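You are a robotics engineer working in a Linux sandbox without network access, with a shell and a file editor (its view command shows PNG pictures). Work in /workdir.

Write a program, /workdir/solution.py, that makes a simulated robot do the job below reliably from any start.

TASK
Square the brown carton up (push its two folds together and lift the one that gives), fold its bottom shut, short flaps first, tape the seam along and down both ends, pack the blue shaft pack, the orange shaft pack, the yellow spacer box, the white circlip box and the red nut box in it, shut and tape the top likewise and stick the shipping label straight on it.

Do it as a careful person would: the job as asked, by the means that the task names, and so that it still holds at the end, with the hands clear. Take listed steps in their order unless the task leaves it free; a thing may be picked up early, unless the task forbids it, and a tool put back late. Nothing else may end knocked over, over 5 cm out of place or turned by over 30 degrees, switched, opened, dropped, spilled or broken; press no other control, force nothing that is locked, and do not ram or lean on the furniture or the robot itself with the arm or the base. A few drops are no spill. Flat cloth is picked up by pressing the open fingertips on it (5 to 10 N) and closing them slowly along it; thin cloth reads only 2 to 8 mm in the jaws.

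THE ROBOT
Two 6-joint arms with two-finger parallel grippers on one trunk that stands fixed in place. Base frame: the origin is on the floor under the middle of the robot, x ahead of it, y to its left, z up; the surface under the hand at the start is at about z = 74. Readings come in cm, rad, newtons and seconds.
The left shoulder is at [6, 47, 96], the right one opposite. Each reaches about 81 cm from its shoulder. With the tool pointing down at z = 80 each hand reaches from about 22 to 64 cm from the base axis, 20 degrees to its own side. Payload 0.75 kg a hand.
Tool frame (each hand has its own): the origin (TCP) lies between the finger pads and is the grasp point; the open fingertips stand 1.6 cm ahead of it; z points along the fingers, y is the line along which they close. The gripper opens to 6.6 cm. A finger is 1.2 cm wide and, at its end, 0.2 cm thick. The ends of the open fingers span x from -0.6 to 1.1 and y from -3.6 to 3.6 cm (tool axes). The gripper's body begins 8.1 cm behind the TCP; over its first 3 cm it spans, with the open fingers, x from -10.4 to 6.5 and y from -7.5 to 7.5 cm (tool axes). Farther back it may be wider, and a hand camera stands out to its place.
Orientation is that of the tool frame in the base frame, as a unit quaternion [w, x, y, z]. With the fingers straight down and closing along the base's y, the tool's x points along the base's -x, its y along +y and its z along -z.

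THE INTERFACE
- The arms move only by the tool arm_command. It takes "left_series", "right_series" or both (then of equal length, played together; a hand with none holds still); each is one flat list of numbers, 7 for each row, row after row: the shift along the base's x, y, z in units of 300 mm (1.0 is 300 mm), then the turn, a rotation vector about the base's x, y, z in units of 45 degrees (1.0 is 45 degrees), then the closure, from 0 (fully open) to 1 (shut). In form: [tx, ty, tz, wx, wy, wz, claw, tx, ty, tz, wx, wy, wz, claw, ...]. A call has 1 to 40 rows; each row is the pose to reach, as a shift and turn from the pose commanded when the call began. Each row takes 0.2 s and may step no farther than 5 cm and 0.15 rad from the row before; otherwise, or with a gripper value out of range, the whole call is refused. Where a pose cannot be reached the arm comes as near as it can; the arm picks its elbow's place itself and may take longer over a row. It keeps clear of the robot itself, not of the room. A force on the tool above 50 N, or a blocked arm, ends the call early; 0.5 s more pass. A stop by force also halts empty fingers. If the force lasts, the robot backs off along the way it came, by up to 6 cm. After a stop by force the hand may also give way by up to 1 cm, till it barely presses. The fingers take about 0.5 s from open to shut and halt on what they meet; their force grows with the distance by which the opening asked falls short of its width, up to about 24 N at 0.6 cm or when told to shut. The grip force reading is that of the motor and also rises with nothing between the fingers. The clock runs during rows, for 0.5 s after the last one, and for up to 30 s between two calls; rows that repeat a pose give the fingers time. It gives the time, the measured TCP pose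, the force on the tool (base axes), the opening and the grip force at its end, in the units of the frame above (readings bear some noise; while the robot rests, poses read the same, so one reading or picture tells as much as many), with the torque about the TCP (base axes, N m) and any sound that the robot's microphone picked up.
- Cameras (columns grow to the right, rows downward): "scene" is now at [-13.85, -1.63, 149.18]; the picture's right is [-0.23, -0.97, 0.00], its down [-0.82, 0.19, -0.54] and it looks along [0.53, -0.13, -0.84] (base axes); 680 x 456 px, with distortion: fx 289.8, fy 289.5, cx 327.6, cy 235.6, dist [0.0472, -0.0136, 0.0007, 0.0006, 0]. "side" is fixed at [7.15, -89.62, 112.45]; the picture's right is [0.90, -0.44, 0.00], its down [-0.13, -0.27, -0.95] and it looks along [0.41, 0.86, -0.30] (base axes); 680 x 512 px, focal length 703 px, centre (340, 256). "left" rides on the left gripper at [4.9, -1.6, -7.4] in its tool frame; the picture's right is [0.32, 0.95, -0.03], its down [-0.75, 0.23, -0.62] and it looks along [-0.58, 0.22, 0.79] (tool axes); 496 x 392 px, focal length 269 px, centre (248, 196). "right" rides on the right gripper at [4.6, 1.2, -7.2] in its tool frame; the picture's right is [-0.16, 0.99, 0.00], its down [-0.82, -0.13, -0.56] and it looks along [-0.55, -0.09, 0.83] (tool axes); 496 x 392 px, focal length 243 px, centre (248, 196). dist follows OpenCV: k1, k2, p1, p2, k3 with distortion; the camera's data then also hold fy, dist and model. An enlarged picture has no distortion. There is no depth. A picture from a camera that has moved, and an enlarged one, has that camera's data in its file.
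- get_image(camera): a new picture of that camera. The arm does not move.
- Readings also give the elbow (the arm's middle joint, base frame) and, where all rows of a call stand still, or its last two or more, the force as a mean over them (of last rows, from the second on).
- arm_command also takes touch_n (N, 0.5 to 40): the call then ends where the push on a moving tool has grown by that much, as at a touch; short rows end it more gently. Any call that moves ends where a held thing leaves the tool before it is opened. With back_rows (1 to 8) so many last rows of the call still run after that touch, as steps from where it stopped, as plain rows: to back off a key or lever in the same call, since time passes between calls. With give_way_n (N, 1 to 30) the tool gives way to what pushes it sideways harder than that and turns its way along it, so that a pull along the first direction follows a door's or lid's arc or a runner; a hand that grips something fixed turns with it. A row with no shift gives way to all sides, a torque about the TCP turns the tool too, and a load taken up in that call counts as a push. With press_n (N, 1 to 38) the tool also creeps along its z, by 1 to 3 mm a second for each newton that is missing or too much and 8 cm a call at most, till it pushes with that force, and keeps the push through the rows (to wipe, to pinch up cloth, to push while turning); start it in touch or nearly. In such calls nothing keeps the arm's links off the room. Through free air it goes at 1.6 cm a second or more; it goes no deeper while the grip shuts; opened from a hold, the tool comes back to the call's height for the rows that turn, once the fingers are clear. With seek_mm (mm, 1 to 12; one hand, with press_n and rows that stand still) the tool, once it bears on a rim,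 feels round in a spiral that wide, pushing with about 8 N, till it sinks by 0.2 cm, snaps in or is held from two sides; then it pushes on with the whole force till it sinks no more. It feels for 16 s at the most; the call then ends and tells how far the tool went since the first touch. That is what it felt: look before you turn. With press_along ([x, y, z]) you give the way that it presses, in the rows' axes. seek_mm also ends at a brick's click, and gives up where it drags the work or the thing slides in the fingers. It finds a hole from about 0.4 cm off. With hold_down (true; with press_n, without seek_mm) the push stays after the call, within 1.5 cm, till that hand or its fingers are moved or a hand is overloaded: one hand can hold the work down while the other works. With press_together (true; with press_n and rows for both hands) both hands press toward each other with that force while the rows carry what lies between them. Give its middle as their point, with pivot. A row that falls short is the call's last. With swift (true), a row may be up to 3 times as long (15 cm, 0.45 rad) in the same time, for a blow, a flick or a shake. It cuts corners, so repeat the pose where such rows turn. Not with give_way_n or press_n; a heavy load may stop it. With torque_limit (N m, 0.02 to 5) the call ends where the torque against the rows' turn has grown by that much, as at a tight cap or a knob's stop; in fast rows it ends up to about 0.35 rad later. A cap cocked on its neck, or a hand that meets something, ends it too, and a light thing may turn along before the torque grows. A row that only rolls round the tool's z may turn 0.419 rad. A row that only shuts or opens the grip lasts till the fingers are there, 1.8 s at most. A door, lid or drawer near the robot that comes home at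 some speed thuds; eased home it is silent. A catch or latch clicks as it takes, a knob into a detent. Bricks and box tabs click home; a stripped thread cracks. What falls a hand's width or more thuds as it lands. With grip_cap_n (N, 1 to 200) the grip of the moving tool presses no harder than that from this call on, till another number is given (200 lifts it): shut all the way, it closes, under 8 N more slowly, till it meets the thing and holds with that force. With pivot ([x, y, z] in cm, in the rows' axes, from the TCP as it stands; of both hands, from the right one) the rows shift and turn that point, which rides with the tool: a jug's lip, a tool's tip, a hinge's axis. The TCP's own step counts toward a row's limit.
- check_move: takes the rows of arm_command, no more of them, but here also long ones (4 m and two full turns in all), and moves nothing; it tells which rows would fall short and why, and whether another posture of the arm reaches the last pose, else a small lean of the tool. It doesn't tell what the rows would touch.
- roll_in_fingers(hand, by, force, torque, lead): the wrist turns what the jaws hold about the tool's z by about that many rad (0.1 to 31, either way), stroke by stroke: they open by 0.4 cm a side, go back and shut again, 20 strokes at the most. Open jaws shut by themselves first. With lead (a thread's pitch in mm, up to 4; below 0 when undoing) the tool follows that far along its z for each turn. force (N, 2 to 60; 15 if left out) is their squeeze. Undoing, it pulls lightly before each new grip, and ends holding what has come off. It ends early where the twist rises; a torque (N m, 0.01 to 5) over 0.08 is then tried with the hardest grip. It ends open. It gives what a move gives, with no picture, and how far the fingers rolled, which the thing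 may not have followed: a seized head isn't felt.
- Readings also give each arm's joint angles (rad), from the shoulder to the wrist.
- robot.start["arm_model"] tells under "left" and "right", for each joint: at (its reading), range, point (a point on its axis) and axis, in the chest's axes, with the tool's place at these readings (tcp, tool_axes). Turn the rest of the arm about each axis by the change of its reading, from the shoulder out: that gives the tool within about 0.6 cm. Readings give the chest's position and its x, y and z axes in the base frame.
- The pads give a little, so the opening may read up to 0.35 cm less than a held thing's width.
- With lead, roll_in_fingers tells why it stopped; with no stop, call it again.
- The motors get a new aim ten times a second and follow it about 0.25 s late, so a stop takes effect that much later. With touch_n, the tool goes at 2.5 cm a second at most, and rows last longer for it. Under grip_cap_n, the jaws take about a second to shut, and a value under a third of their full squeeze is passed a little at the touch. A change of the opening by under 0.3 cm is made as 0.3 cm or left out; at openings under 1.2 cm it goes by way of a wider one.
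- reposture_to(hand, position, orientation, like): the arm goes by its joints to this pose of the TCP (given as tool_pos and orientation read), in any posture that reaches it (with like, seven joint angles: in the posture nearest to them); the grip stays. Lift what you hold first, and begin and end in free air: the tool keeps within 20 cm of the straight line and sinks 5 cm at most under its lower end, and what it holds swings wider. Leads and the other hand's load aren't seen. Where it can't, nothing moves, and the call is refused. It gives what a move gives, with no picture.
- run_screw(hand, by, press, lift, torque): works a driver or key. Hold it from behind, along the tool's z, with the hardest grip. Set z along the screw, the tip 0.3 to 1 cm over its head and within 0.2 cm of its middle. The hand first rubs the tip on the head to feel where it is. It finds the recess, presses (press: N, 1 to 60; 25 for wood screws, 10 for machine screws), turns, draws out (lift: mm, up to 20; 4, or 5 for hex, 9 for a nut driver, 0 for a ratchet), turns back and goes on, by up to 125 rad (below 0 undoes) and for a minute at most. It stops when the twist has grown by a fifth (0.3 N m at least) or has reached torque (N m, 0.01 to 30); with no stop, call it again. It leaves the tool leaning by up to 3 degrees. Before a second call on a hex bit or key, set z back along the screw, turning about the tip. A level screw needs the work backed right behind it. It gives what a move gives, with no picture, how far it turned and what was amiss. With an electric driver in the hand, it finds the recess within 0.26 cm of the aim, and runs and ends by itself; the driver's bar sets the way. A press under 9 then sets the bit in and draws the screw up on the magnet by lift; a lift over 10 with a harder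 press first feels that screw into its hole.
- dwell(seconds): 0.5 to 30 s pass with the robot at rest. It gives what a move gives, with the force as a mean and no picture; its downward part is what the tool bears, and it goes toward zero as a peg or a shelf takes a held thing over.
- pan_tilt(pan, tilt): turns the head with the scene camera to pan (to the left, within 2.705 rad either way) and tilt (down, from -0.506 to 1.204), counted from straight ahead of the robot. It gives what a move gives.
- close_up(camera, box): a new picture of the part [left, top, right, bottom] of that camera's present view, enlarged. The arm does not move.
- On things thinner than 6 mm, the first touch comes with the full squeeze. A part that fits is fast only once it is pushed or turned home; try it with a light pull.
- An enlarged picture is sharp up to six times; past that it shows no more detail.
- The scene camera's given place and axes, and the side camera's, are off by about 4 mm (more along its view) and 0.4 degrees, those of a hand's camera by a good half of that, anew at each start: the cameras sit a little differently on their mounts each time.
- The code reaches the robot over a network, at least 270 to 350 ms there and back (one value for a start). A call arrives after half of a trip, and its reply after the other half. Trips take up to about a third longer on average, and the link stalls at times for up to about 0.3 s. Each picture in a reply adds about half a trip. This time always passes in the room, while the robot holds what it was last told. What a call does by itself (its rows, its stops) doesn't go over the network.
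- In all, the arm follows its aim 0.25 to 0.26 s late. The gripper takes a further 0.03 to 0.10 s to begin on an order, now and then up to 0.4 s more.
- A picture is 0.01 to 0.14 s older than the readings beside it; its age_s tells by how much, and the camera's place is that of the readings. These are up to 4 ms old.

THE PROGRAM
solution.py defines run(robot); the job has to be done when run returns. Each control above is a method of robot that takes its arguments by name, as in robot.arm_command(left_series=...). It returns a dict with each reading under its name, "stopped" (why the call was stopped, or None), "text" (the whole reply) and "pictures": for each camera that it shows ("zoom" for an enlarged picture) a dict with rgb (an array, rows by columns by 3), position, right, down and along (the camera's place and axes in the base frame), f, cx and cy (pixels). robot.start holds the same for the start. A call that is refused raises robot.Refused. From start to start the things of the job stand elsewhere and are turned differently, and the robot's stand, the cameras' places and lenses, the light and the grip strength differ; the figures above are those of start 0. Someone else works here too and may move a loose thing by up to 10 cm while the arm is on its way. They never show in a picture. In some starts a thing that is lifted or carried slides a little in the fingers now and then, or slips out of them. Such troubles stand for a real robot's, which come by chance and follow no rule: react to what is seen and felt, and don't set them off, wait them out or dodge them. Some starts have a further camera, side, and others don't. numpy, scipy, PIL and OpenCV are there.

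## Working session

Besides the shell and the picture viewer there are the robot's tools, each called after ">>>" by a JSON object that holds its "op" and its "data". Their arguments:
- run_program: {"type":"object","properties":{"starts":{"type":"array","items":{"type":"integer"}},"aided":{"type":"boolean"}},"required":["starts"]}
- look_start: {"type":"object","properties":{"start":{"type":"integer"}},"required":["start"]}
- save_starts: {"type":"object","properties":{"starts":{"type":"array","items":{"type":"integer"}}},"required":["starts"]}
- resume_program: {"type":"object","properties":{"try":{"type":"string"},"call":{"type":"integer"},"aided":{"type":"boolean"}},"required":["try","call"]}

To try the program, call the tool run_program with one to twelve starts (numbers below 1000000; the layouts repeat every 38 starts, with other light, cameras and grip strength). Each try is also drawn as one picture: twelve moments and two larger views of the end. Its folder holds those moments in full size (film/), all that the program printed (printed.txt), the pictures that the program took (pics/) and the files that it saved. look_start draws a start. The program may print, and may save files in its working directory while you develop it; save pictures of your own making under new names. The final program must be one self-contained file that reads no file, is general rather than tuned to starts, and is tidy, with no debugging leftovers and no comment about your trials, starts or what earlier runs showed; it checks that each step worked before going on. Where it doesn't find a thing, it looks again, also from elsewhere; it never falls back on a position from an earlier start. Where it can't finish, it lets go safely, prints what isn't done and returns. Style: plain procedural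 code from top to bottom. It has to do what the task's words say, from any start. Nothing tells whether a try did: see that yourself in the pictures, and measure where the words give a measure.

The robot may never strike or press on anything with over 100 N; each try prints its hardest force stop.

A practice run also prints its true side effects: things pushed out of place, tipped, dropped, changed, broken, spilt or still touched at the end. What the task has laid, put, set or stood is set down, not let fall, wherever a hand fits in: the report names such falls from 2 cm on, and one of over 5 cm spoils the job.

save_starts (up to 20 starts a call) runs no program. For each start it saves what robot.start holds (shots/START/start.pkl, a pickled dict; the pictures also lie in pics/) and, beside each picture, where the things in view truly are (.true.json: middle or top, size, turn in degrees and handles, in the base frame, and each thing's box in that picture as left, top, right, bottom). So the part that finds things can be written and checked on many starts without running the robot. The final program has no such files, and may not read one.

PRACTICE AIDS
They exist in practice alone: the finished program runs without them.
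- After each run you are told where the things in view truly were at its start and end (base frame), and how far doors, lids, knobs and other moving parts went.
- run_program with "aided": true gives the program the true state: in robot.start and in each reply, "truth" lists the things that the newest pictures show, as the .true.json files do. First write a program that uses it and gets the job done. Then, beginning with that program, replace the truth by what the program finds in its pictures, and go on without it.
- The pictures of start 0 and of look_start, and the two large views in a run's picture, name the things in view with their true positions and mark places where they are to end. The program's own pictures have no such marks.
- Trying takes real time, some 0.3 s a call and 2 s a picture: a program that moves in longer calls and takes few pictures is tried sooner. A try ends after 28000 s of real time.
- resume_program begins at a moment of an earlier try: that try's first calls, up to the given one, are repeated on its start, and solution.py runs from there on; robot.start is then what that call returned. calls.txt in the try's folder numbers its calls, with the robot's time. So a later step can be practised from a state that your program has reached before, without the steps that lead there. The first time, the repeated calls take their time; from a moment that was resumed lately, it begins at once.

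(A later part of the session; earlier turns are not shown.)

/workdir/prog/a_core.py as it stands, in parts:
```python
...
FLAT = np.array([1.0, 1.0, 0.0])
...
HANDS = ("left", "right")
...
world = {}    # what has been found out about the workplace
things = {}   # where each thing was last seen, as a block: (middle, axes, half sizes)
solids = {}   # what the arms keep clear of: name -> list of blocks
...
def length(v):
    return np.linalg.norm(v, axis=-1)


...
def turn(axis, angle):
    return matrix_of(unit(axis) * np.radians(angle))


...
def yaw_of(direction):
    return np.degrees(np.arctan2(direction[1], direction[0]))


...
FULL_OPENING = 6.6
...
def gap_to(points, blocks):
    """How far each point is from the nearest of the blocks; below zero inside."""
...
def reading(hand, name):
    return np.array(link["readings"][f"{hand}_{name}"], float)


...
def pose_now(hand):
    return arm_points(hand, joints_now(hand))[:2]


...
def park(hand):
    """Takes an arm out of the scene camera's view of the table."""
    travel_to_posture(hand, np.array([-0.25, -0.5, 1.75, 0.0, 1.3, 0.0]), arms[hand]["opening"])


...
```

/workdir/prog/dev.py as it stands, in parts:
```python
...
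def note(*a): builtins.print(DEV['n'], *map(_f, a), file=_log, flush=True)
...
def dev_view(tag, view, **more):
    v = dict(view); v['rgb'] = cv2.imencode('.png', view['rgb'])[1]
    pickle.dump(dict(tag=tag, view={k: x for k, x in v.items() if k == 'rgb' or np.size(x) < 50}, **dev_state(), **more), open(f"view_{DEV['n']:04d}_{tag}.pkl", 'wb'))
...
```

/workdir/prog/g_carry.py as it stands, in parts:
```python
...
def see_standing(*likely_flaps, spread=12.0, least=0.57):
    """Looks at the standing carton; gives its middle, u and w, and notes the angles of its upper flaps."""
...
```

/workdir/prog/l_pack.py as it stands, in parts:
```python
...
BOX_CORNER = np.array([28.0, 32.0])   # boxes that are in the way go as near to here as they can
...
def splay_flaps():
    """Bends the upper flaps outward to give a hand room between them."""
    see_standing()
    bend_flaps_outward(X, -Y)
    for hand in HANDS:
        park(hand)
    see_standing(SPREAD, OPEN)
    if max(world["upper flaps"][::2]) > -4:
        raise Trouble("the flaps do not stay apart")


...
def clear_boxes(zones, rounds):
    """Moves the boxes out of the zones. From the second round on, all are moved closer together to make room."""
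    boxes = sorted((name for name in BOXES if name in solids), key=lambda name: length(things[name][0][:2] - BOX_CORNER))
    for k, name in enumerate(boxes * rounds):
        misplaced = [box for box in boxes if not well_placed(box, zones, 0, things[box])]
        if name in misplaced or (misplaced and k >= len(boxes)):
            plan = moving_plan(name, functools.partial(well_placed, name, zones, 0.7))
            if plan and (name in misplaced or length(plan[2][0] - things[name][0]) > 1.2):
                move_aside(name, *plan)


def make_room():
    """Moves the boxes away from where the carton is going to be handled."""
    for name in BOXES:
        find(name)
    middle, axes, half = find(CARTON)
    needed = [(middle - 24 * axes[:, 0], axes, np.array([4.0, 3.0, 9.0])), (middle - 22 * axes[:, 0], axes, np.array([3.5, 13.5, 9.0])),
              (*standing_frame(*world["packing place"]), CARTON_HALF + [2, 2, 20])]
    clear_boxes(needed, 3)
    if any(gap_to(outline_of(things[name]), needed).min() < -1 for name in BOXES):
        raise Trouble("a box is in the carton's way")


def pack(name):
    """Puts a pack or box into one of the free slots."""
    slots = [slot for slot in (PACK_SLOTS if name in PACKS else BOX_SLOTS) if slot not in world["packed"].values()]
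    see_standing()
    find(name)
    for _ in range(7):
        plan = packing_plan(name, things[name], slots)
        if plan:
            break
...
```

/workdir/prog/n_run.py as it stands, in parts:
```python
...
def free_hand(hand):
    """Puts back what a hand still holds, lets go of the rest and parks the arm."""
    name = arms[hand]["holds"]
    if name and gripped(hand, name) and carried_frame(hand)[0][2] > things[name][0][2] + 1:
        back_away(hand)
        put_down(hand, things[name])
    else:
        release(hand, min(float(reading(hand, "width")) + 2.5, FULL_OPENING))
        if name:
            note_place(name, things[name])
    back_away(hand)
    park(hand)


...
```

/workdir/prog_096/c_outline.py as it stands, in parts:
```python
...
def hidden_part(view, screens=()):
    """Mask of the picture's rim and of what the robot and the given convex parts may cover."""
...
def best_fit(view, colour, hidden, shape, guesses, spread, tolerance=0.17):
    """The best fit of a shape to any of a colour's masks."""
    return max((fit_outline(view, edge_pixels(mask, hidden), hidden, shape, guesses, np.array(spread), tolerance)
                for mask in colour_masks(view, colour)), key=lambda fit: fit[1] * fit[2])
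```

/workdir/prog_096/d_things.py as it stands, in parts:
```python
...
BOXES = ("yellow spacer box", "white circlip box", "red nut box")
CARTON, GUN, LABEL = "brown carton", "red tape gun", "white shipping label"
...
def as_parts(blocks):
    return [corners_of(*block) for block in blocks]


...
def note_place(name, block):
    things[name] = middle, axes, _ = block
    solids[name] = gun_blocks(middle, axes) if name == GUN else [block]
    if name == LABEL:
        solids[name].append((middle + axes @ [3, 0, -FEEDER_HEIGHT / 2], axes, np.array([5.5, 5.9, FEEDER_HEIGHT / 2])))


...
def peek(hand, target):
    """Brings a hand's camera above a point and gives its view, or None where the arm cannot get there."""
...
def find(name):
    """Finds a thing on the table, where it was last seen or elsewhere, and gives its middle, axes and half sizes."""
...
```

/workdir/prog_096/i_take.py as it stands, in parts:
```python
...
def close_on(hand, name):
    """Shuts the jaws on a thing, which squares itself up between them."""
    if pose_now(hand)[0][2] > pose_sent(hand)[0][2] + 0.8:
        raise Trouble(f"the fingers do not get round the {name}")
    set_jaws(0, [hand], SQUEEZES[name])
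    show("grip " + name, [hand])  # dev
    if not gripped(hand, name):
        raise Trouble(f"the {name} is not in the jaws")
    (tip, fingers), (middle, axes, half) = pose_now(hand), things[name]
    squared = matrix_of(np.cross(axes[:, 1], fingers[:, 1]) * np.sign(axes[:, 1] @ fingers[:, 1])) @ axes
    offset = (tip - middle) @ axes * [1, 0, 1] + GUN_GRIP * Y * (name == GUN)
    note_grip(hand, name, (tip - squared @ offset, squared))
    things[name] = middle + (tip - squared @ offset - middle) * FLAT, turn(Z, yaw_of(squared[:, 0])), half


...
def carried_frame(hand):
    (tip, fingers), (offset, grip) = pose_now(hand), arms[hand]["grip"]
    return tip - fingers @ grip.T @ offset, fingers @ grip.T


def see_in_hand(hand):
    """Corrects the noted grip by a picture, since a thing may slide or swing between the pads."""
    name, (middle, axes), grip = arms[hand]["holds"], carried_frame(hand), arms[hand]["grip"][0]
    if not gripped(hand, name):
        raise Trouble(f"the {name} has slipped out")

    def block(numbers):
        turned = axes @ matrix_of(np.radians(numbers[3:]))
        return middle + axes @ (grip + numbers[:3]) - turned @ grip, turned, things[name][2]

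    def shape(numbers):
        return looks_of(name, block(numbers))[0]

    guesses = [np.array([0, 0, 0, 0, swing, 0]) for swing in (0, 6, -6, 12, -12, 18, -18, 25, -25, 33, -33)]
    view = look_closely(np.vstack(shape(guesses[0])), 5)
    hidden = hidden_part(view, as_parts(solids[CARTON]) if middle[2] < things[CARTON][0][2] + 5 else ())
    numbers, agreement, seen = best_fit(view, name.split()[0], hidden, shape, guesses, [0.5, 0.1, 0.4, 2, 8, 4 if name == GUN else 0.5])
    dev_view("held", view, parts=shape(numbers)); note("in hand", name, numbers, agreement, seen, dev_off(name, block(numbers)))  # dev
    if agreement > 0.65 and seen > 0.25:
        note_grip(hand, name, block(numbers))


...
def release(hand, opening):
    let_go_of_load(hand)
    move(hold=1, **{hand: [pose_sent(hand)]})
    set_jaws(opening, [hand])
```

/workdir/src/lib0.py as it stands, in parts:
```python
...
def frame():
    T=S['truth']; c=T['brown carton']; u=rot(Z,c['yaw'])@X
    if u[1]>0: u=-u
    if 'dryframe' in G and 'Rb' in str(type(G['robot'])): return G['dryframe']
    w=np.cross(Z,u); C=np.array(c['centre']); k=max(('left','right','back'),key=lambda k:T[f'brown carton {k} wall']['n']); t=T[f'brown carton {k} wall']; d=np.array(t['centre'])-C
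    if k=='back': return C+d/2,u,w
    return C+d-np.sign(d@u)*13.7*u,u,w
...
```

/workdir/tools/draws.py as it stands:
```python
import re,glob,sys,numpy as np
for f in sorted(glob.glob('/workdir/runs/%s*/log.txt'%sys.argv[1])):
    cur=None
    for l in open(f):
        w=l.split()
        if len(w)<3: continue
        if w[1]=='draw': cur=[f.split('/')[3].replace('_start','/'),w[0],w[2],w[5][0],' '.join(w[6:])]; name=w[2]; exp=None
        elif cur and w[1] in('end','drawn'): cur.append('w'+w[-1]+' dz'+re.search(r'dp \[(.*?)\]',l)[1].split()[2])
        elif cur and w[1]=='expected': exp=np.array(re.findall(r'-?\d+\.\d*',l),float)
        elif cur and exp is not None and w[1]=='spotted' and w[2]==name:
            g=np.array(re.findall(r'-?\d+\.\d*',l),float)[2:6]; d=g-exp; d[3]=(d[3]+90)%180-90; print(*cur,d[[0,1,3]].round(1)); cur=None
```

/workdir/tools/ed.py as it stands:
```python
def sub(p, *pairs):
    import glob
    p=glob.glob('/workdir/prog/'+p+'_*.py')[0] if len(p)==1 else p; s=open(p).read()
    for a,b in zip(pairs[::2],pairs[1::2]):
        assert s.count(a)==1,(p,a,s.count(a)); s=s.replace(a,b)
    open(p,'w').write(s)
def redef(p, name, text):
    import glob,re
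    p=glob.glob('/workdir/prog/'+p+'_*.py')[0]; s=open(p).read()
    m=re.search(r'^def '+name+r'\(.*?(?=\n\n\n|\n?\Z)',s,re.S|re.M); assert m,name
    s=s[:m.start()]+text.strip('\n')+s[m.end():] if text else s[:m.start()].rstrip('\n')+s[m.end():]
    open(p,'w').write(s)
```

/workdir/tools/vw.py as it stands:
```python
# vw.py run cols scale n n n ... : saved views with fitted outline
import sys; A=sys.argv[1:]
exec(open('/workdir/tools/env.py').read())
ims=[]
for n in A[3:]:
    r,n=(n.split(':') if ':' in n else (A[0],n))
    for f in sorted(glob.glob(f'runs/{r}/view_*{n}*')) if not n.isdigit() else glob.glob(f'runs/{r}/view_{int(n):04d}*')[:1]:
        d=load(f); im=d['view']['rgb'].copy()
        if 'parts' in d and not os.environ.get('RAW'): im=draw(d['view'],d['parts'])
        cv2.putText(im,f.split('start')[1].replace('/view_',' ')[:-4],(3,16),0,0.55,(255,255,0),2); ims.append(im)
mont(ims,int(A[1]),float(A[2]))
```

```bash
cd /workdir && awk '$1>=380' runs/096_start28/log.txt | cut -c1-230 | head -60; ls runs/096_start28 | grep -E 'view_0(38|39|4)'; cat prog/d_things.py
```

```text
382 carton fit [ 35.89  -0.3  -93.46  90.48 -15.   -16.23  -9.75 -16.38] 0.96 0.96
382  carton (44.20 -0.60 79.50) -93.00 90  {}
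382 CKPT packing the blue shaft pack t 884.40 cpu 65.96
383 carton fit [ 35.89  -0.3  -93.47  90.5  -15.   -16.28  -9.8  -16.39] 0.95 0.95
383  carton (44.20 -0.60 79.50) -93.00 90  {}
384 not spotted blue shaft pack scene
384 not confirmed blue shaft pack scene [ 0.02 -0.05 -0.   -0.1 ] 1.00 0.21
386 spotted blue shaft pack left 1.00 0.93 [58.82 10.42 75.22] -85.20 err [ 0.04  0.11 -0.07] -0.20
386 search 7 1
386 aside red nut box left (0 -16 13) [47.39 24.61 75.73] [28.   39.   75.73] 90.00
388 spotted red nut box left 1.00 0.88 [47.42 24.78 75.73] -15.40 err [0.04 0.07 0.04] -0.40
390 spotted red nut box left 1.00 0.99 [47.37 24.75 75.73] -15.60 err [-0.01  0.04  0.04] -0.60
390 NEAR red nut box True [-0.04 -0.05  0.  ]
392 grip red nut box l p [47.06 25.15 74.81] dp [-0.13  0.04 -0.25] dR [ 0.3  0.1 -0.1] F [-5.2  3.2  4.5] w 5.68
393 trial l p [46.9  25.39 76.96] dp [-0.29  0.28 -0.1 ] dR [ 0.6  0.6 -0.1] F [ 7.1 -4.7 -6.4] w 5.64
393 strength 30.11 126.00
394 lifted l p [47.3  25.18 80.12] dp [0.11 0.07 0.06] dR [ 0.2  0.  -0.4] F [-0.8  0.1 -6.5] w 5.64
397 ! (stopped in row 7 (left hand): the held thing left the tool; the commanded pose is now the measured one)
397 TROUBLE stopped in row 7 (left hand): the held thing left the tool; the commanded pose is now the measured one (pack:2256 draw_nearer:2162 cleared_drawing_plan:2154 clear_boxes:2229 move_aside:2208 put_down:1715 move:475 follo
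397 CKPT trouble t 916.90 cpu 66.97
411 carton fit [ 35.89  -0.29 -93.54  90.54 -15.   -16.34  -9.57 -16.19] 0.93 0.93
411  carton (44.20 -0.60 79.50) -93.00 90  {}
412 not spotted blue shaft pack scene
412 not confirmed blue shaft pack scene [ 0.27 -0.05 -0.    0.23] 1.00 0.21
414 spotted blue shaft pack left 1.00 0.92 [58.8  10.41 75.22] -85.20 err [ 0.02  0.09 -0.07] -0.20
414 search 7 1
414 aside red nut box left (0 -16 13) [47.43 24.83 75.73] [28.   39.   75.73] 90.00
416 not confirmed red nut box left [0. 0. 0. 0.] 0.00 0.00
417 not confirmed red nut box scene [0. 0. 0. 0.] 0.00 0.00
417 TROUBLE the red nut box was moved (pack:2256 draw_nearer:2162 cleared_drawing_plan:2154 clear_boxes:2229 move_aside:2207 take:1665 grasp:1656 check_unmoved:1614)
417 CKPT trouble t 949.90 cpu 68.14
431 carton fit [ 35.89  -0.28 -93.54  90.57 -15.   -16.32  -9.59 -16.14] 0.93 0.93
431  carton (44.20 -0.60 79.50) -93.00 90  {}
432 not spotted blue shaft pack scene
432 not confirmed blue shaft pack scene [ 0.26 -0.02 -0.    0.31] 1.00 0.21
434 spotted blue shaft pack left 1.00 0.92 [58.81 10.39 75.22] -85.20 err [ 0.03  0.07 -0.07] -0.20
434 search 7 1
434 aside red nut box left (0 -16 13) [47.43 24.83 75.73] [28.   39.   75.73] 90.00
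436 not confirmed red nut box left [0. 0. 0. 0.] 0.00 0.00
437 not confirmed red nut box scene [0. 0. 0. 0.] 0.00 0.00
437 TROUBLE the red nut box was moved (pack:2256 draw_nearer:2162 cleared_drawing_plan:2154 clear_boxes:2229 move_aside:2207 take:1665 grasp:1656 check_unmoved:1614)
437 CKPT trouble t 982.70 cpu 69.22
437 CRASH Trouble the red nut box was moved (job:2557 run:2451 dev_trouble:2544 run:2447 pack:2256 draw_nearer:2162 cleared_drawing_plan:2154 clear_boxes:2229 move_aside:2207 take:1665 grasp:1656 check_unmoved:1614)
437 CKPT end t 982.70 cpu 69.22
view_0382_carton.pkl
view_0383_carton.pkl
view_0384_conf_bluepack.pkl
view_0384_spot_bluepack.pkl
view_0386_spot_bluepack.pkl
view_0388_conf_redbox.pkl
view_0390_conf_redbox.pkl
view_0398_trouble.pkl
view_0411_carton.pkl
view_0412_conf_bluepack.pkl
view_0412_spot_bluepack.pkl
view_0414_spot_bluepack.pkl
view_0416_conf_redbox.pkl
view_0417_conf_redbox.pkl
view_0418_trouble.pkl
view_0431_carton.pkl
view_0432_conf_bluepack.pkl
view_0432_spot_bluepack.pkl
view_0434_spot_bluepack.pkl
view_0436_conf_redbox.pkl
view_0437_conf_redbox.pkl
# ------------------------------------------------------------------ finding the things

PACKS = ("blue shaft pack", "orange shaft pack")
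BOXES = ("yellow spacer box", "white circlip box", "red nut box")
CARTON, GUN, LABEL = "brown carton", "red tape gun", "white shipping label"
HALF_SIZES = {**dict.fromkeys(PACKS, (12.3, 1.5, 1.4)), **dict.fromkeys(BOXES, (3.72, 2.5, 1.87)),
              CARTON: (21.5, 13.1, 0.77), GUN: (15.35, 6.25, 2.9), LABEL: (5.7, 3.8, 0.01)}
FEEDER_HEIGHT = 7.5
WORK_AREA = (np.array([49.0, -14.0, 78.0]), np.eye(3), np.array([30.0, 72.0, 9.0]))
HALF_LENGTH, HALF_WIDTH, BOARD, FLAP = 13.5, 8.0, 0.4, 8.0   # the carton's inside, its board and its flaps
HINGE_HEIGHTS = (5.1, 4.7, 5.1, 4.7)                         # above the walls' middle: near, right, far and left flap
OPEN, SHUT = (0, 0, 0, 0), (90, 90, 90, 90)                  # the angles of these flaps
SPREAD, HALF_OPEN = (-15, -15, -15, -15), (34, 86, 34, 86)
MAT = 0.2
GUN_HUB = np.array([3.55, 1.0, 0.0])


def carton_blocks(middle, axes, upper, lower, corner_angle=90.0):
    """Each wall with its upper and its lower flap; upper and lower give the flaps' angles."""
    slant, blocks = heading(corner_angle), []
    for k, (along, hinge) in enumerate(zip((X, slant, -X, -slant), HINGE_HEIGHTS)):
        half, out = (HALF_LENGTH, HALF_WIDTH)[k % 2], np.array([along[1], -along[0], 0])
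        centre = (-HALF_WIDTH * slant, HALF_LENGTH * X, HALF_WIDTH * slant, -HALF_LENGTH * X)[k] + BOARD / 2 * out
        blocks.append((centre, [along, out, Z], [half, BOARD / 2, hinge]))
        for up, angle in ((Z, upper[k]), (-Z, lower[k])):
            c, s = cos_sin(angle)
            blocks.append((centre + hinge * up + (FLAP / 2 - 0.1) * (c * up - s * out), [along, c * out + s * up, c * up - s * out],
                           [half - 0.3, BOARD / 2, FLAP / 2 + 0.1]))
    return [(middle + axes @ centre, axes @ np.transpose(rows), np.array(half)) for centre, rows, half in blocks]


def as_parts(blocks):
    return [corners_of(*block) for block in blocks]


def gun_blocks(middle, axes):
    """The tape gun's handle, head and roll. Its x points to its head."""
    blocks = [([-8.85, -1.7, 0], 0, [6.45, 1.2, 1.7]), ([12, -3.6, 0], 0, [3.7, 2.8, 2.9])]
    blocks += [(GUN_HUB, yaw, [5.4, 2.2, 2.9]) for yaw in (0, 45, 90, 135)]
    return [(middle + axes @ centre, axes @ turn(Z, yaw), np.array(half)) for centre, yaw, half in blocks]


def gun_parts(middle, axes):
    """The tape gun's red parts: its handle and the hub of its roll."""
    rim = np.array([heading(angle) for angle in range(0, 360, 20)])
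    handle = [[x, -1.7 + i * y, j * z] for x in (-15.3, -2.4) for y, z in ((1.05, 1.3), (0.6, 1.75)) for i in (-1, 1) for j in (-1, 1)]
    return [middle + np.array(part) @ axes.T for part in (handle, GUN_HUB + 2.45 * Z + 3.75 * rim)]


def as_block(name, numbers):
    """Middle, axes and half sizes of a thing on the table, from its x, y, yaw, scale and extra height."""
    x, y, yaw, scale, lift = numbers
    half = scale * np.array(HALF_SIZES[name])
    return np.array([x, y, world["table"] + lift + (FEEDER_HEIGHT if name == LABEL else half[2])]), turn(Z, yaw), half


def looks_of(name, block):
    """The shapes that a thing's colour may take. Of a white box, any side may be as dark as the table."""
    middle, axes, _ = block
    corners = corners_of(*block)
    if name == CARTON:
        return [as_parts(carton_blocks(middle, axes @ turn(X, 90), OPEN, OPEN, 2.0))]
    if name == GUN:
        return [gun_parts(middle, axes)]
    if name == "white circlip box":
        return [[corners[[1, 3, 5, 7] + feet]] for feet in ([0, 2, 4, 6], [], [0, 2], [0, 4])]
    return [[corners]]


def sightings(name, view):
    """Fits of a thing to each patch of its colour in the work area: (merit, agreement, share seen, numbers)."""
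    hidden = hidden_part(view, as_parts(solids.get(CARTON, []) if name != CARTON else []))
    spread = np.array([3, 3, 30, 0.03 if name in BOXES else 1e-4, 1e-4 if world["table felt"] else 1.0])
    anchor = np.vstack(looks_of(name, as_block(name, [0, 0, 0, 1, 0]))[0][:1 if name == GUN else None]).mean(0)
    others = [block for other in PACKS + BOXES + (LABEL,) if other != name for block in solids.get(other, [])]
    for mask in colour_masks(view, name.split()[0]):
        edges = edge_pixels(mask, hidden)
        for contour in cv2.findContours(mask, cv2.RETR_EXTERNAL, cv2.CHAIN_APPROX_SIMPLE)[0]:
            if cv2.contourArea(contour) < 100:
                continue
            spot = point_at(view, np.array(cv2.minAreaRect(contour)[0]), anchor[2])
            area = cv2.contourArea(cv2.convexHull(contour)) / pixels_per_cm(view, spot) ** 2
            if not 5 < area < 12 * np.prod(HALF_SIZES[name][:2]) or gap_to(spot, [WORK_AREA]) > 0 or gap_to(spot, others) < 0.5:
                continue
            guesses = [[*(spot - turn(Z, yaw) @ anchor)[:2], yaw, 1, 0] for yaw in range(-180, 180, 12)]
            if name in things and gap_to(spot, [things[name]]) < 1:
                guesses.append([*things[name][0][:2], yaw_of(things[name][1][:, 0]), 1, 0])
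            for k in range(len(looks_of(name, as_block(name, guesses[0])))):
                numbers, agreement, seen = fit_outline(view, edges, hidden, lambda n: looks_of(name, as_block(name, n))[k], guesses, spread)
                yield agreement ** 2 * seen * area ** 0.15, agreement, seen, numbers


def note_place(name, block):
    things[name] = middle, axes, _ = block
    solids[name] = gun_blocks(middle, axes) if name == GUN else [block]
    if name == LABEL:
        solids[name].append((middle + axes @ [3, 0, -FEEDER_HEIGHT / 2], axes, np.array([5.5, 5.9, FEEDER_HEIGHT / 2])))


def outline_of(block):
    middle, axes, half = block
    return middle + np.array([[x, y, 0] for x in np.linspace(-1, 1, 2 + int(half[0])) for y in (-1, 0, 1)]) * half @ axes.T


def gap_to_others(name, block):
    return gap_to(outline_of(block), all_but(name)).min()


def spotted(name, view, least_seen):
    """Looks for a thing in one view and, if enough of its outline shows, notes where it is."""
    fits = [fit for fit in sightings(name, view) if fit[1] > 0.7 and fit[2] > least_seen]
    dev_view("spot_" + name.split()[0] + name.split()[-1], view)  # dev
    if not fits:
        note("not spotted", name, view["camera"])  # dev
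        return False
    numbers = max(fits, key=lambda fit: fit[0])[3]
    if name != GUN and heading(numbers[2]) @ (X if name == LABEL else -Y) < 0:
        numbers[2] += 180
    note_place(name, as_block(name, numbers))
    dev_spotted(name, view, max(fits, key=lambda fit: fit[0])[1:])  # dev
    return True


def confirmed(name, view):
    """Whether a view shows a thing about where it is thought to be. If so, its place is corrected."""
    middle, axes, half = things[name]

    def block(numbers):
        return middle + axes @ numbers[:3], axes @ turn(Z, numbers[3]), half

    hidden = hidden_part(view, as_parts(solids[CARTON]) if name != CARTON else ())
    end_on = name in PACKS and view["camera"] in HANDS   # such a view tells little about the place along the pack
    guesses, spread = [[way, 0, 0, 0] for way in ((0,) if end_on else (0, 3, -3, 6, -6, 9, -9))], [0.06 if end_on else 0.7, 0.7, 0.03, 4]
    numbers, agreement, seen = max((best_fit(view, name.split()[0], hidden, lambda n: looks_of(name, block(n))[k], guesses, spread)
                                    for k in range(len(looks_of(name, things[name])))), key=lambda fit: fit[1])
    dev_view("conf_" + name.split()[0] + name.split()[-1], view, parts=looks_of(name, block(numbers))[0])  # dev
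    if agreement < 0.7 or seen < 0.3 or length(numbers[:2]) > 1.8 or abs(numbers[3]) > 10:
        note("not confirmed", name, view["camera"], numbers, agreement, seen)  # dev
        return False
    note_place(name, block(numbers * [1, 1, 0, 1]))
    dev_spotted(name, view, (agreement, seen))  # dev
    return True


def look_around(pan=-0.15):
    """Turns the head to the work area and gives views of its left, middle and right part."""
    ask("pan_tilt", pan=pan, tilt=0.85)
    look("scene")
    middle, axes, half = WORK_AREA
    return [look_closely(corners_of(middle + y * Y, axes, [half[0] - 4, half[1] - 42, 0]), 0) for y in (0, 40, -40)]


def searched_out(name, views):
    """Looks closely at the likeliest patches in wide views until one of them is the thing."""
    fits = sorted((fit for view in views for fit in sightings(name, view)), key=lambda fit: -fit[0])
    tried = []
    for block in (as_block(name, fit[3]) for fit in fits):
        if len(tried) < 4 and all(length(block[0] - place) > 6 for place in tried):
            tried.append(block[0])
            if spotted(name, look_closely(corners_of(*block), 5), 0.6):
                return True
    return False


def peek(hand, target):
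    """Brings a hand's camera above a point and gives its view, or None where the arm cannot get there."""
    away = unit((target - shoulder(hand)) * FLAT)
    for back, height, angle in itertools.product((4, 10, 16), (20, 27), (-15, 0, 15)):
        pose = (target - back * away + height * Z, tool(lean(away, angle), x=-away), FULL_OPENING)
        if room_along(hand, [pose]) > 3:
            travel(hand, [pose])
            return look(hand)
    return None


def find(name):
    """Finds a thing on the table, where it was last seen or elsewhere, and gives its middle, axes and half sizes."""
    if name in things:
        view = look_closely(corners_of(*things[name]), 5)
        if spotted(name, view, 0.6) or confirmed(name, view):
            return things[name]
    free_hands = [hand for hand in HANDS if not arms[hand]["holds"]]
    spots = [things[name][0]] if name in things else []
    for pan in (-0.15, 0.1):
        for spot in spots:
            hand = min(free_hands, key=lambda hand: length(spot - shoulder(hand)))
            view = peek(hand, spot)
            if view and spotted(name, view, 0.5):
                return things[name]
        for hand in free_hands:
            park(hand)
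        if searched_out(name, look_around(pan)):
            return things[name]
        spots = [np.array([x, y, world["table"]]) for y in (35, 8, -18, -45) for x in (32, 60)]
    raise Trouble(f"the {name} is not to be found")
```

```bash
cd /workdir && RAW=1 python3 tools/vw.py 096_start28 2 0.8 398 418; awk '$1>=810' runs/096_start15/log.txt | cut -c1-200 | head -30; grep -c . runs/096_start28/calls.txt; sed -n '394,402p' runs/096_start28/calls.txt | cut -c1-200; grep -h 'left the tool' runs/*/log.txt | grep -v TROUBLE | wc -l; grep  'TROUBLE.*\(left the tool\|slipped\)' runs/*/log.txt | cut -c1-60,150-260
```

```text
810 CKPT packing the white circlip box t 1778.10 cpu 127.43
811 carton fit [ 36.3    0.38 -91.37  89.43 -15.   -15.03  -5.34 -14.88] 0.98 0.98
811  carton (44.20 0.20 80.90) -91.00 92  {}
812 spotted white circlip box scene 1.00 1.00 [30.8  32.01 76.86] -90.20 err [-0.01 -0.09  0.09] -0.20
812 plan white circlip box (left (180 -8 0) (-8.20 0 -1.70) -8)
814 spotted white circlip box left 1.00 0.80 [30.83 31.89 76.86] -90.00 err [ 0.03 -0.21  0.09] -0.00
816 spotted white circlip box left 1.00 0.94 [30.85 31.92 76.86] -90.00 err [ 0.05 -0.18  0.09] 0.00
816 NEAR white circlip box True [-0.03  0.02  0.  ]
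818 grip white circlip box l p [30.73 31.63 75.97] dp [-0.1  -0.09 -0.09] dR [-0.3  0.2 -0.2] F [ 1.9 -0.5  6.2] w 4.65
819 trial l p [30.93 31.6  78.04] dp [ 0.1  -0.13 -0.03] dR [-0.1 -0.2 -0.3] F [-1.3  0.5 -9. ] w 4.65
819 strength 76.12 126.00
820 ! (stopped in row 4 (left hand): the held thing left the tool; the commanded pose is now the measured one)
820 TROUBLE stopped in row 4 (left hand): the held thing left the tool; the commanded pose is now the measured one (pack:2262 take:1672 move:475 follow:366 go_on_after:381)
820 CKPT trouble t 1798.10 cpu 129.78
820 CRASH Trouble stopped in row 4 (left hand): the held thing left the tool; the commanded pose is now the measured one (job:2557 run:2451 dev_trouble:2544 run:2447 pack:2262 take:1672 move:475 follo
820 CKPT end t 1798.10 cpu 129.78
437
394 905.9 s arm_command
395 913.1 s arm_command
396 914.3 s arm_command
397 916.9 s arm_command
398 917.2 s close_up
399 919.1 s arm_command
400 920.4 s arm_command
401 923.0 s arm_command
402 924.2 s arm_command
39
runs/096_start15/log.txt:820 TROUBLE stopped in row 4 (left 2 take:1672 move:475 follow:366 go_on_after:381)
runs/096_start28/log.txt:397 TROUBLE stopped in row 7 (left 6 draw_nearer:2162 cleared_drawing_plan:2154 clear_boxes:2229 move_aside:2208 put_down:1715 move:475 follow:366
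```

View /workdir/v/a.png

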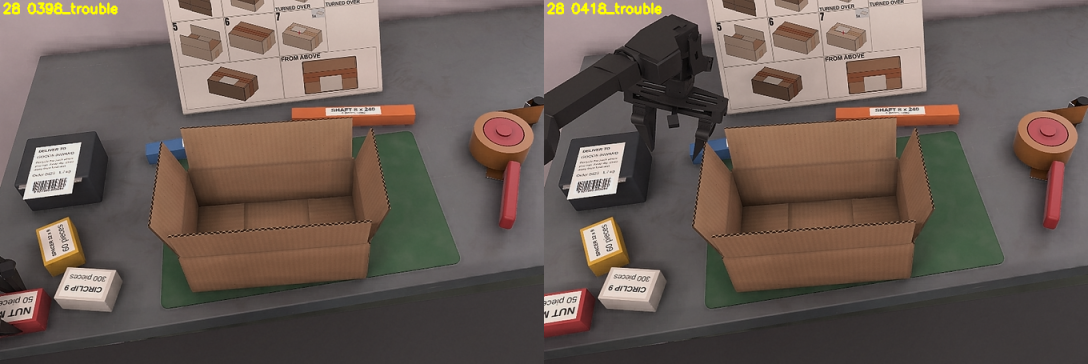

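```bash
cd /workdir && cat prog/c_outline.py prog/b_look.py; n=$(ls runs/096_start36 | grep inside | sed 's/view_0*//; s/_.*//' | awk 'NR%2==0' | tr '\n' ' '); echo $n; RAW=1 python3 tools/vw.py 096_start36 3 0.7 $n; grep inside runs/096_start36/log.txt | tail -1 | cut -c1-300
```

```text
# ------------------------------------------------------------------ outlines in pictures

# Hue range and the ranges of saturation to try, both of log(red / green) and log(green / blue).
COLOURS = {"brown": (25, 80, [(0.17, 1.2), (0.2, 0.68)]), "blue": (190, 260, [(0.25, 2), (0.38, 2)]),
           "orange": (22, 60, [(0.45, 2), (0.62, 2)]), "yellow": (62, 100, [(0.4, 2), (0.62, 2)]),
           "red": (-25, 27, [(0.3, 2), (0.45, 2)]), "green": (130, 202, [(0.16, 2), (0.24, 2)])}


def colour_logs(view, blur=0.8):
    """Logarithms of the colours, with the camera's colour cast taken out."""
    logs = np.log(cv2.GaussianBlur(view["rgb"].astype(np.float32), (0, 0), blur) + 8)
    if view["camera"] not in world["casts"]:
        pale = logs[(np.ptp(logs, axis=2) < 0.3) & (logs.max(2) < 5.5)]
        pale = pale[pale.mean(1) > np.percentile(pale.mean(1), 95) - 0.8]
        world["casts"][view["camera"]] = np.median(pale - pale.mean(1, keepdims=True), 0)
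    return logs - world["casts"][view["camera"]]


def colour_masks(view, colour):
    """Several masks, from generous to strict, of what has this colour."""
    logs = colour_logs(view)
    warm, yellow = logs[..., 0] - logs[..., 1], logs[..., 1] - logs[..., 2]
    hue, saturation, light = (np.degrees(np.arctan2(yellow, warm)) + 60) % 360 - 60, np.hypot(warm, yellow), logs.mean(2)
    if colour == "white":
        brightest = np.percentile(light, 99.7)
        masks = [(saturation < 0.25) & (light > brightest - less) for less in (0.62, 0.5, 0.4, 0.31, 0.23, 0.16, 0.1)]
    else:
        low, high, ranges = COLOURS[colour]
        masks = [(hue > low) & (hue < high) & (saturation > least) & (saturation < most) for least, most in ranges]
    if colour == "orange" and masks[1].any():   # in bright light it is as pale as the carton, but redder
        masks.append(masks[0] & (logs[..., 0] > np.percentile(logs[masks[1], 0], 70) - 0.12))
    return [cv2.medianBlur(mask.astype(np.uint8), 3) for mask in masks]


def pixels_per_cm(view, point):
    return view["focal"][0] / project(view, np.asarray(point))[1]


def point_at(view, pixel, height):
    """Where the line of sight through a pixel of an undistorted picture comes to this height."""
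    place, axes = camera_pose(view)
    ray = axes @ np.append((pixel - view["centre"]) / view["focal"], 1)
    return place + ray * (height - place[2]) / min(ray[2], -1e-3)


def silhouette(view, parts):
    """Mask of a shape that is given as a list of convex parts, each by its corners."""
    mask = np.zeros(view["rgb"].shape[:2], np.uint8)
    for part in parts:
        cv2.fillConvexPoly(mask, cv2.convexHull(np.int32(16 * project(view, part)[0].clip(-9999, 9999))), 1, shift=4)
    return mask


def hidden_part(view, screens=()):
    """Mask of the picture's rim and of what the robot and the given convex parts may cover."""
    platform = [np.array([[x, y, 83.5] for x in (8, 18) for y in (-62, 62)])] * (view["camera"] == "scene")
    hidden = cv2.dilate(silhouette(view, [*screens, *platform]), np.ones((9, 9), np.uint8))
    cv2.rectangle(hidden, (0, 0), hidden.shape[::-1], 1, 6)
    for hand in HANDS:
        middles, radii = arm_balls(hand, view["joints"][hand][None], view["openings"][hand], loaded=False)
        upper_arm = np.linspace(shoulder(hand), arm_points(hand, view["joints"][hand])[3], 6)
        pixels, depths = project(view, np.vstack([middles[0], upper_arm]))
        for pixel, depth, radius in zip(pixels, depths, 1.15 * np.r_[radii, [5] * 6] + 0.4):
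            if depth > 1.3 * radius:
                cv2.circle(hidden, np.int32(pixel).tolist(), int(radius * view["focal"][0] / depth), 1, -1)
    return hidden > 0


def outline_gaps(view, pose, parts, pixels):
    """How many pixels outside a shape's outline each of the pixels lies."""
    gaps = []
    for part in parts:
        corners = project(view, part, pose)[0]
        corners = corners[cv2.convexHull(corners.astype(np.float32), returnPoints=False)[:, 0]]
        normals = unit((np.roll(corners, -1, 0) - corners) @ [[0, -1], [1, 0]] + 1e-12)
        gaps.append((pixels @ normals.T - (corners * normals).sum(1)).max(1))
    return np.min(gaps, 0)


def edge_pixels(mask, hidden):
    """The visible pixels on a mask's outer edges, and their outward directions."""
    contours = cv2.findContours(mask, cv2.RETR_EXTERNAL, cv2.CHAIN_APPROX_NONE)[0]
    contours = [contour for contour in contours if len(contour) > 20]
    filled = cv2.GaussianBlur(cv2.drawContours(np.zeros(mask.shape, np.float32), contours, -1, 1, -1), (0, 0), 1.5)
    pixels = np.vstack([np.zeros((0, 2), int)] + [contour[:, 0] for contour in contours])
    columns, rows = pixels[~hidden[pixels[:, 1], pixels[:, 0]]].T
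    outward = unit(1e-9 - np.stack(np.gradient(filled)[::-1], -1)[rows, columns])
    return np.column_stack([columns, rows]) + outward / 2, outward


def fit_outline(view, edges, hidden, shape, guesses, spread, tolerance=0.17):
    """Fits shape(numbers) to edges, from the best of the guesses on, which hold to about spread.

    Gives the numbers, the share of the shape's visible outline that the edges confirm, and that share of its whole outline.
    """
    pose, middle = camera_pose(view), np.vstack(shape(guesses[0])).mean(0)
    scale = pixels_per_cm(view, middle)
    pixels, outward = (part[::max(1, int(0.2 * scale))] for part in edges)

    def matching(numbers, reach):
        gaps, beyond = outline_gaps(view, pose, shape(numbers), np.vstack([pixels, pixels + outward])).reshape(2, -1)
        return pixels[(np.abs(gaps) < reach * scale + 1) & (beyond - gaps > 0.8)]

    def misfit(steps, near, reach):
        gaps = outline_gaps(view, pose, shape(guess + steps * spread), near) / (0.3 * reach * scale)
        return np.r_[np.sign(gaps) * np.sqrt(np.log1p(gaps ** 2)), steps]

    guess = np.array(max(guesses, key=lambda numbers: len(matching(numbers, 1.5))), float)
    steps = np.zeros(len(guess))
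    for reach in (3.0, 1.0, 0.4):
        steps = least_squares(misfit, steps, args=(matching(guess + steps * spread, reach), reach), max_nfev=12, ftol=1e-3).x
    numbers = guess + steps * spread
    own = silhouette(view, shape(numbers))
    whole, visible = (edge_pixels(own, part)[0] for part in (np.zeros_like(hidden), hidden))
    confirmed = (cKDTree(edges[0]).query(visible)[0] < tolerance * scale + 1).sum()
    return numbers, confirmed / (len(visible) + 1), confirmed / (len(whole) + 1)


def best_fit(view, colour, hidden, shape, guesses, spread, tolerance=0.17):
    """The best fit of a shape to any of a colour's masks."""
    return max((fit_outline(view, edge_pixels(mask, hidden), hidden, shape, guesses, np.array(spread), tolerance)
                for mask in colour_masks(view, colour)), key=lambda fit: fit[1] * fit[2])
# ------------------------------------------------------------------ cameras

def as_view(picture, camera):
    """A picture with its camera's place and axes (columns: right, down, along) as reported."""
    return {"rgb": np.ascontiguousarray(picture["rgb"], np.uint8), "camera": camera,
            "place": np.array(picture["position"], float),
            "axes": np.array([picture["right"], picture["down"], picture["along"]], float).T,
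            "focal": np.array([picture["f"], picture.get("fy", picture["f"])], float),
            "centre": np.array([picture["cx"], picture["cy"]], float) - 0.5,
            "dist": picture.get("dist", [0] * 5), "joints": {hand: joints_now(hand) for hand in HANDS},
            "openings": {hand: float(reading(hand, "width")) for hand in HANDS}}


def camera_pose(view, correction=None):
    """Where a view's camera is, and its axes, by the calibration."""
    hand = view["camera"]
    if hand in HANDS:
        tip, axes = arm_points(hand, view["joints"][hand])[:2]
        read_tip, read_axes = arm_points(hand, view["joints"][hand], AS_BUILT)[:2]
        return tip + axes @ read_axes.T @ (view["place"] - read_tip), axes @ read_axes.T @ view["axes"]
    correction = world["camera"] if correction is None else correction
    return view["place"] + correction[:3], matrix_of(correction[3:]) @ view["axes"]


def project(view, points, pose=None):
    """Pixels (column, row) of points, and their depths."""
    place, axes = pose or camera_pose(view)
    local = (points - place) @ axes
    depth = np.maximum(local[..., 2], 0.5)
    x, y = local[..., 0] / depth, local[..., 1] / depth
    k1, k2, p1, p2, k3 = view["dist"]
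    r2 = np.minimum(x * x + y * y, 2.5)
    radial = 1 + r2 * (k1 + r2 * (k2 + r2 * k3))
    bent = np.stack([x * radial + 2 * p1 * x * y + p2 * (r2 + 2 * x * x), y * radial + p1 * (r2 + 2 * y * y) + 2 * p2 * x * y], -1)
    return bent * view["focal"] + view["centre"], depth


def look(camera):
    view = as_view(ask("get_image", camera=camera)["pictures"][camera], camera)
    if camera == "scene":
        world["overview"] = dict(view, rgb=None, shape=view["rgb"].shape)
    return view


def look_closely(points, border):
    """An enlarged scene picture that takes in the points and a border round them."""
    overview = world["overview"]
    size = np.array(overview["shape"][1::-1], float)
    pixels, depths = project(overview, np.reshape(points, (-1, 3)))
    span = np.ptp(pixels, axis=0) + 2 * border * overview["focal"] / depths.min()
    span = size * np.clip((span / size).max(), 1 / 6, 1)
    corner = np.clip((pixels.min(0) + pixels.max(0) - span) / 2, 0, size - span)
    box = [int(round(value)) for value in (*corner, *(corner + span))]
    return as_view(ask("close_up", camera="scene", box=box)["pictures"]["zoom"], "scene")
478 510 531 552 573
573 inside ((blue [ 0.3  -3.01 -3.03] -93.00 0) (orange [ 0.11  2.49 -3.03] 87.00 0) (yellow [-8.29  0.24  0.07] -93.00 0) (white [ 0.24 -0.01  0.07] -94.00 0) (red [ 8.95 -0.05  0.07] 86.00 0))
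```

View /workdir/v/a.png

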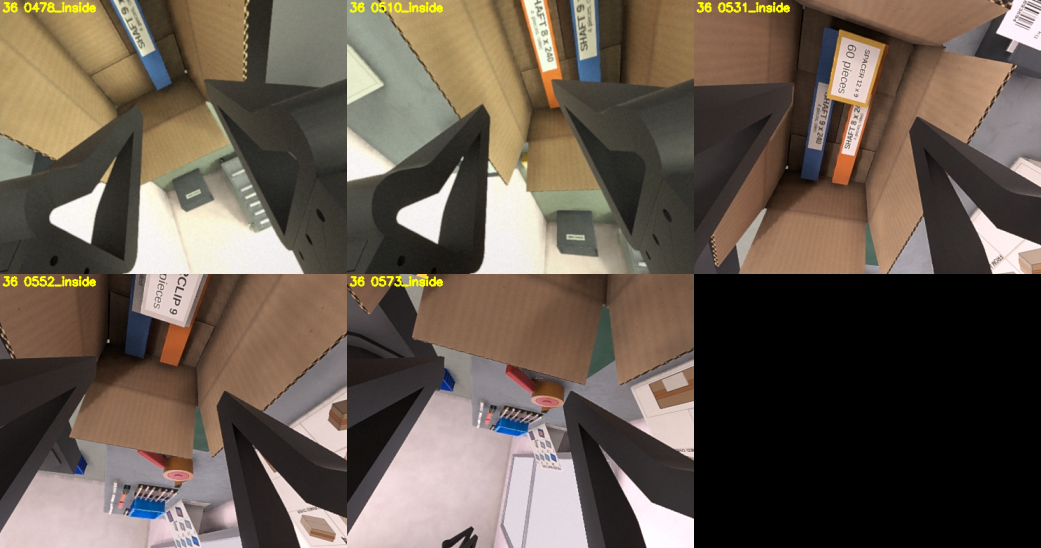

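```bash
cd /workdir && cat > /tmp/e.py <<'E'
exec(open('/workdir/tools/ed.py').read())
sub('n','''        release(hand, min(float(reading(hand, "width")) + 2.5, FULL_OPENING))
        if name:
            note_place(name, things[name])
''','''        if name:
            note_place(name, lying_under(name, carried_frame(hand)))
        release(hand, min(float(reading(hand, "width")) + 2.5, FULL_OPENING))
''')
sub('i','''    things[name] = middle + (tip - squared @ offset - middle) * FLAT, turn(Z, yaw_of(squared[:, 0])), half
''','''    things[name] = lying_under(name, carried_frame(hand))
''','''    (tip, fingers), (middle, axes, half) = pose_now(hand), things[name]
    squared''','''    (tip, fingers), (middle, axes, _) = pose_now(hand), things[name]
    squared''','''def see_in_hand(hand):''','''def lying_under(name, frame):
    """A thing as it would lie on the table right under this middle and these axes."""
    return frame[0] * FLAT + things[name][0][2] * Z, turn(Z, yaw_of(frame[1][:, 0])), things[name][2]


def see_in_hand(hand):''')
sub('l','''    boxes = sorted((name for name in BOXES if name in solids), key=lambda name: length(things[name][0][:2] - BOX_CORNER))
''','''    boxes = sorted((name for name in BOXES if name in solids), key=lambda name: length(find(name)[0][:2] - BOX_CORNER))
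''','''    for name in BOXES:
        find(name)
    middle, axes, half = find(CARTON)
''','''    middle, axes, half = find(CARTON)
''','''def pack(name):''','''def slipped_in(name, slots):
    """Looks whether a thing that has left the fingers over the carton lies in it. If so, it is noted as packed."""
    (middle, axes, half), carton = things[name], things[CARTON]
    if gap_to(middle, [carton]) > 0:
        return False
    slot = min(slots, key=lambda slot: length(carton[0] + carton[1] @ slot - middle))
    start = middle * FLAT + (carton[0][2] + slot[2] + half[2]) * Z
    for hand in HANDS:
        if view := peek(hand, start):
            _, agreement, seen = best_fit(view, name.split()[0], hidden_part(view), lambda n: as_parts([(start + n[:3], axes @ turn(Z, n[3]), half)]),
                                          [[0, 0, 0, yaw] for yaw in (0, 15, -15)], [1.5, 1.5, 0.3, 10], 0.4)
            dev_view("slipped", view); note("slipped in", name, agreement, seen)  # dev
            park(hand)
            if agreement > 0.55 and seen > 0.3:
                world["packed"][name] = slot
                del solids[name]
                return True
    return False


def pack(name):''','''    see_standing()
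    find(name)
    for _ in range(7):''','''    see_standing()
    if slipped_in(name, slots):
        return
    find(name)
    for _ in range(9):''')
E
python3 /tmp/e.py; python3 tools/draws.py 09 | cut -c1-150 | tail -45
```

```text
095/10 479 orange r 10.82 ppppp (180 12 0) w2.95 dz0.12 w2.95 dz-0.41 [-0.1 -0.4  0. ]
095/19 438 blue r 10.82 RRpppp (180 12 0) w2.96 dz-0.16 w2.96 dz-0.34 [-0.3 -0.   0.1]
095/3 518 blue r -10.82 LLLLLppL (180 24 -31) w3.71 dz0.29 w2.96 dz0.43 [ 0.7  1.5 -1.3]
095/3 565 orange l -10.82 pppppppp (0 12 18) w3.13 dz-0.04 w2.96 dz-0.17 [ 0.2 -0.1  0.1]
095/7 386 blue l -10.82 LLLLpLp (0 0 18) w3.0 dz0.06 w2.97 dz-0.03 [-0.1 -0.3 -0.3]
095/7 416 orange r -10.82 LLLLLL (180 48 -25) w3.51 dz0.31 w2.95 dz0.01 [ 0.4  0.5 -1.2]
096/1 368 blue r -10.82 LLLLLppp (180 12 -31) w3.63 dz0.27 w2.97 dz0.52 [ 0.7  0.9 -0.7]
096/1 401 orange l -10.82 RXXL (180 -12 -25) w3.51 dz0.25 w2.97 dz0.17 [1.5 0.2 0.1]
096/1 411 orange l -10.82 XX (0 36 31) w3.51 dz0.28 w0.03 dz0.23 [ 0.5  2.4 -1.4]
096/1 457 orange l -10.82 L (0 36 25) w3.57 dz0.08 w2.97 dz-0.18 [ 0.9  0.2 -0.2]
096/1 484 orange l -10.82 Lp (0 48 9) w2.97 dz0.18 w2.97 dz-0.13 [0.1 0.2 0. ]
096/15 727 blue l -10.82 LLLpppLp (180 0 -25) w3.51 dz0.23 w2.95 dz-0. [ 0.8  0.5 -2.6]
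096/15 759 orange r 10.82 RRRpRpRpp (180 0 -31) w3.49 dz0.52 w2.95 dz0.51 [ 1.1  0.  -0.7]
096/19 612 blue r 10.82 RRpppp (180 12 0) w2.96 dz-0.06 w2.96 dz-0.28 [-0.4 -0.1  0.3]
096/20 401 blue r -10.82 LLLLL (180 24 -18) w3.45 dz-0.08 w3.19 dz-0.23 [0.4 0.4 2.5]
096/20 433 orange l -10.82 X (180 -12 -18) w3.41 dz0.25 w3.22 dz0.16 [ 0.2 -0.  -1.7]
096/20 443 orange r 10.82 pRppppppRpRp (180 36 -31) w3.63 dz0.34 w3.16 dz-0.08 [ 1.4  0.  -1. ]
096/36 450 blue r 10.82 RpppppR (180 12 -9) w3.15 dz0.06 w2.96 dz-0.02 [ 0.3 -0.   1.2]
096/36 481 orange r -10.82 LLL (180 24 0) w2.96 dz-0.04 w2.96 dz0.03 [-0.   0.  -0.3]
```

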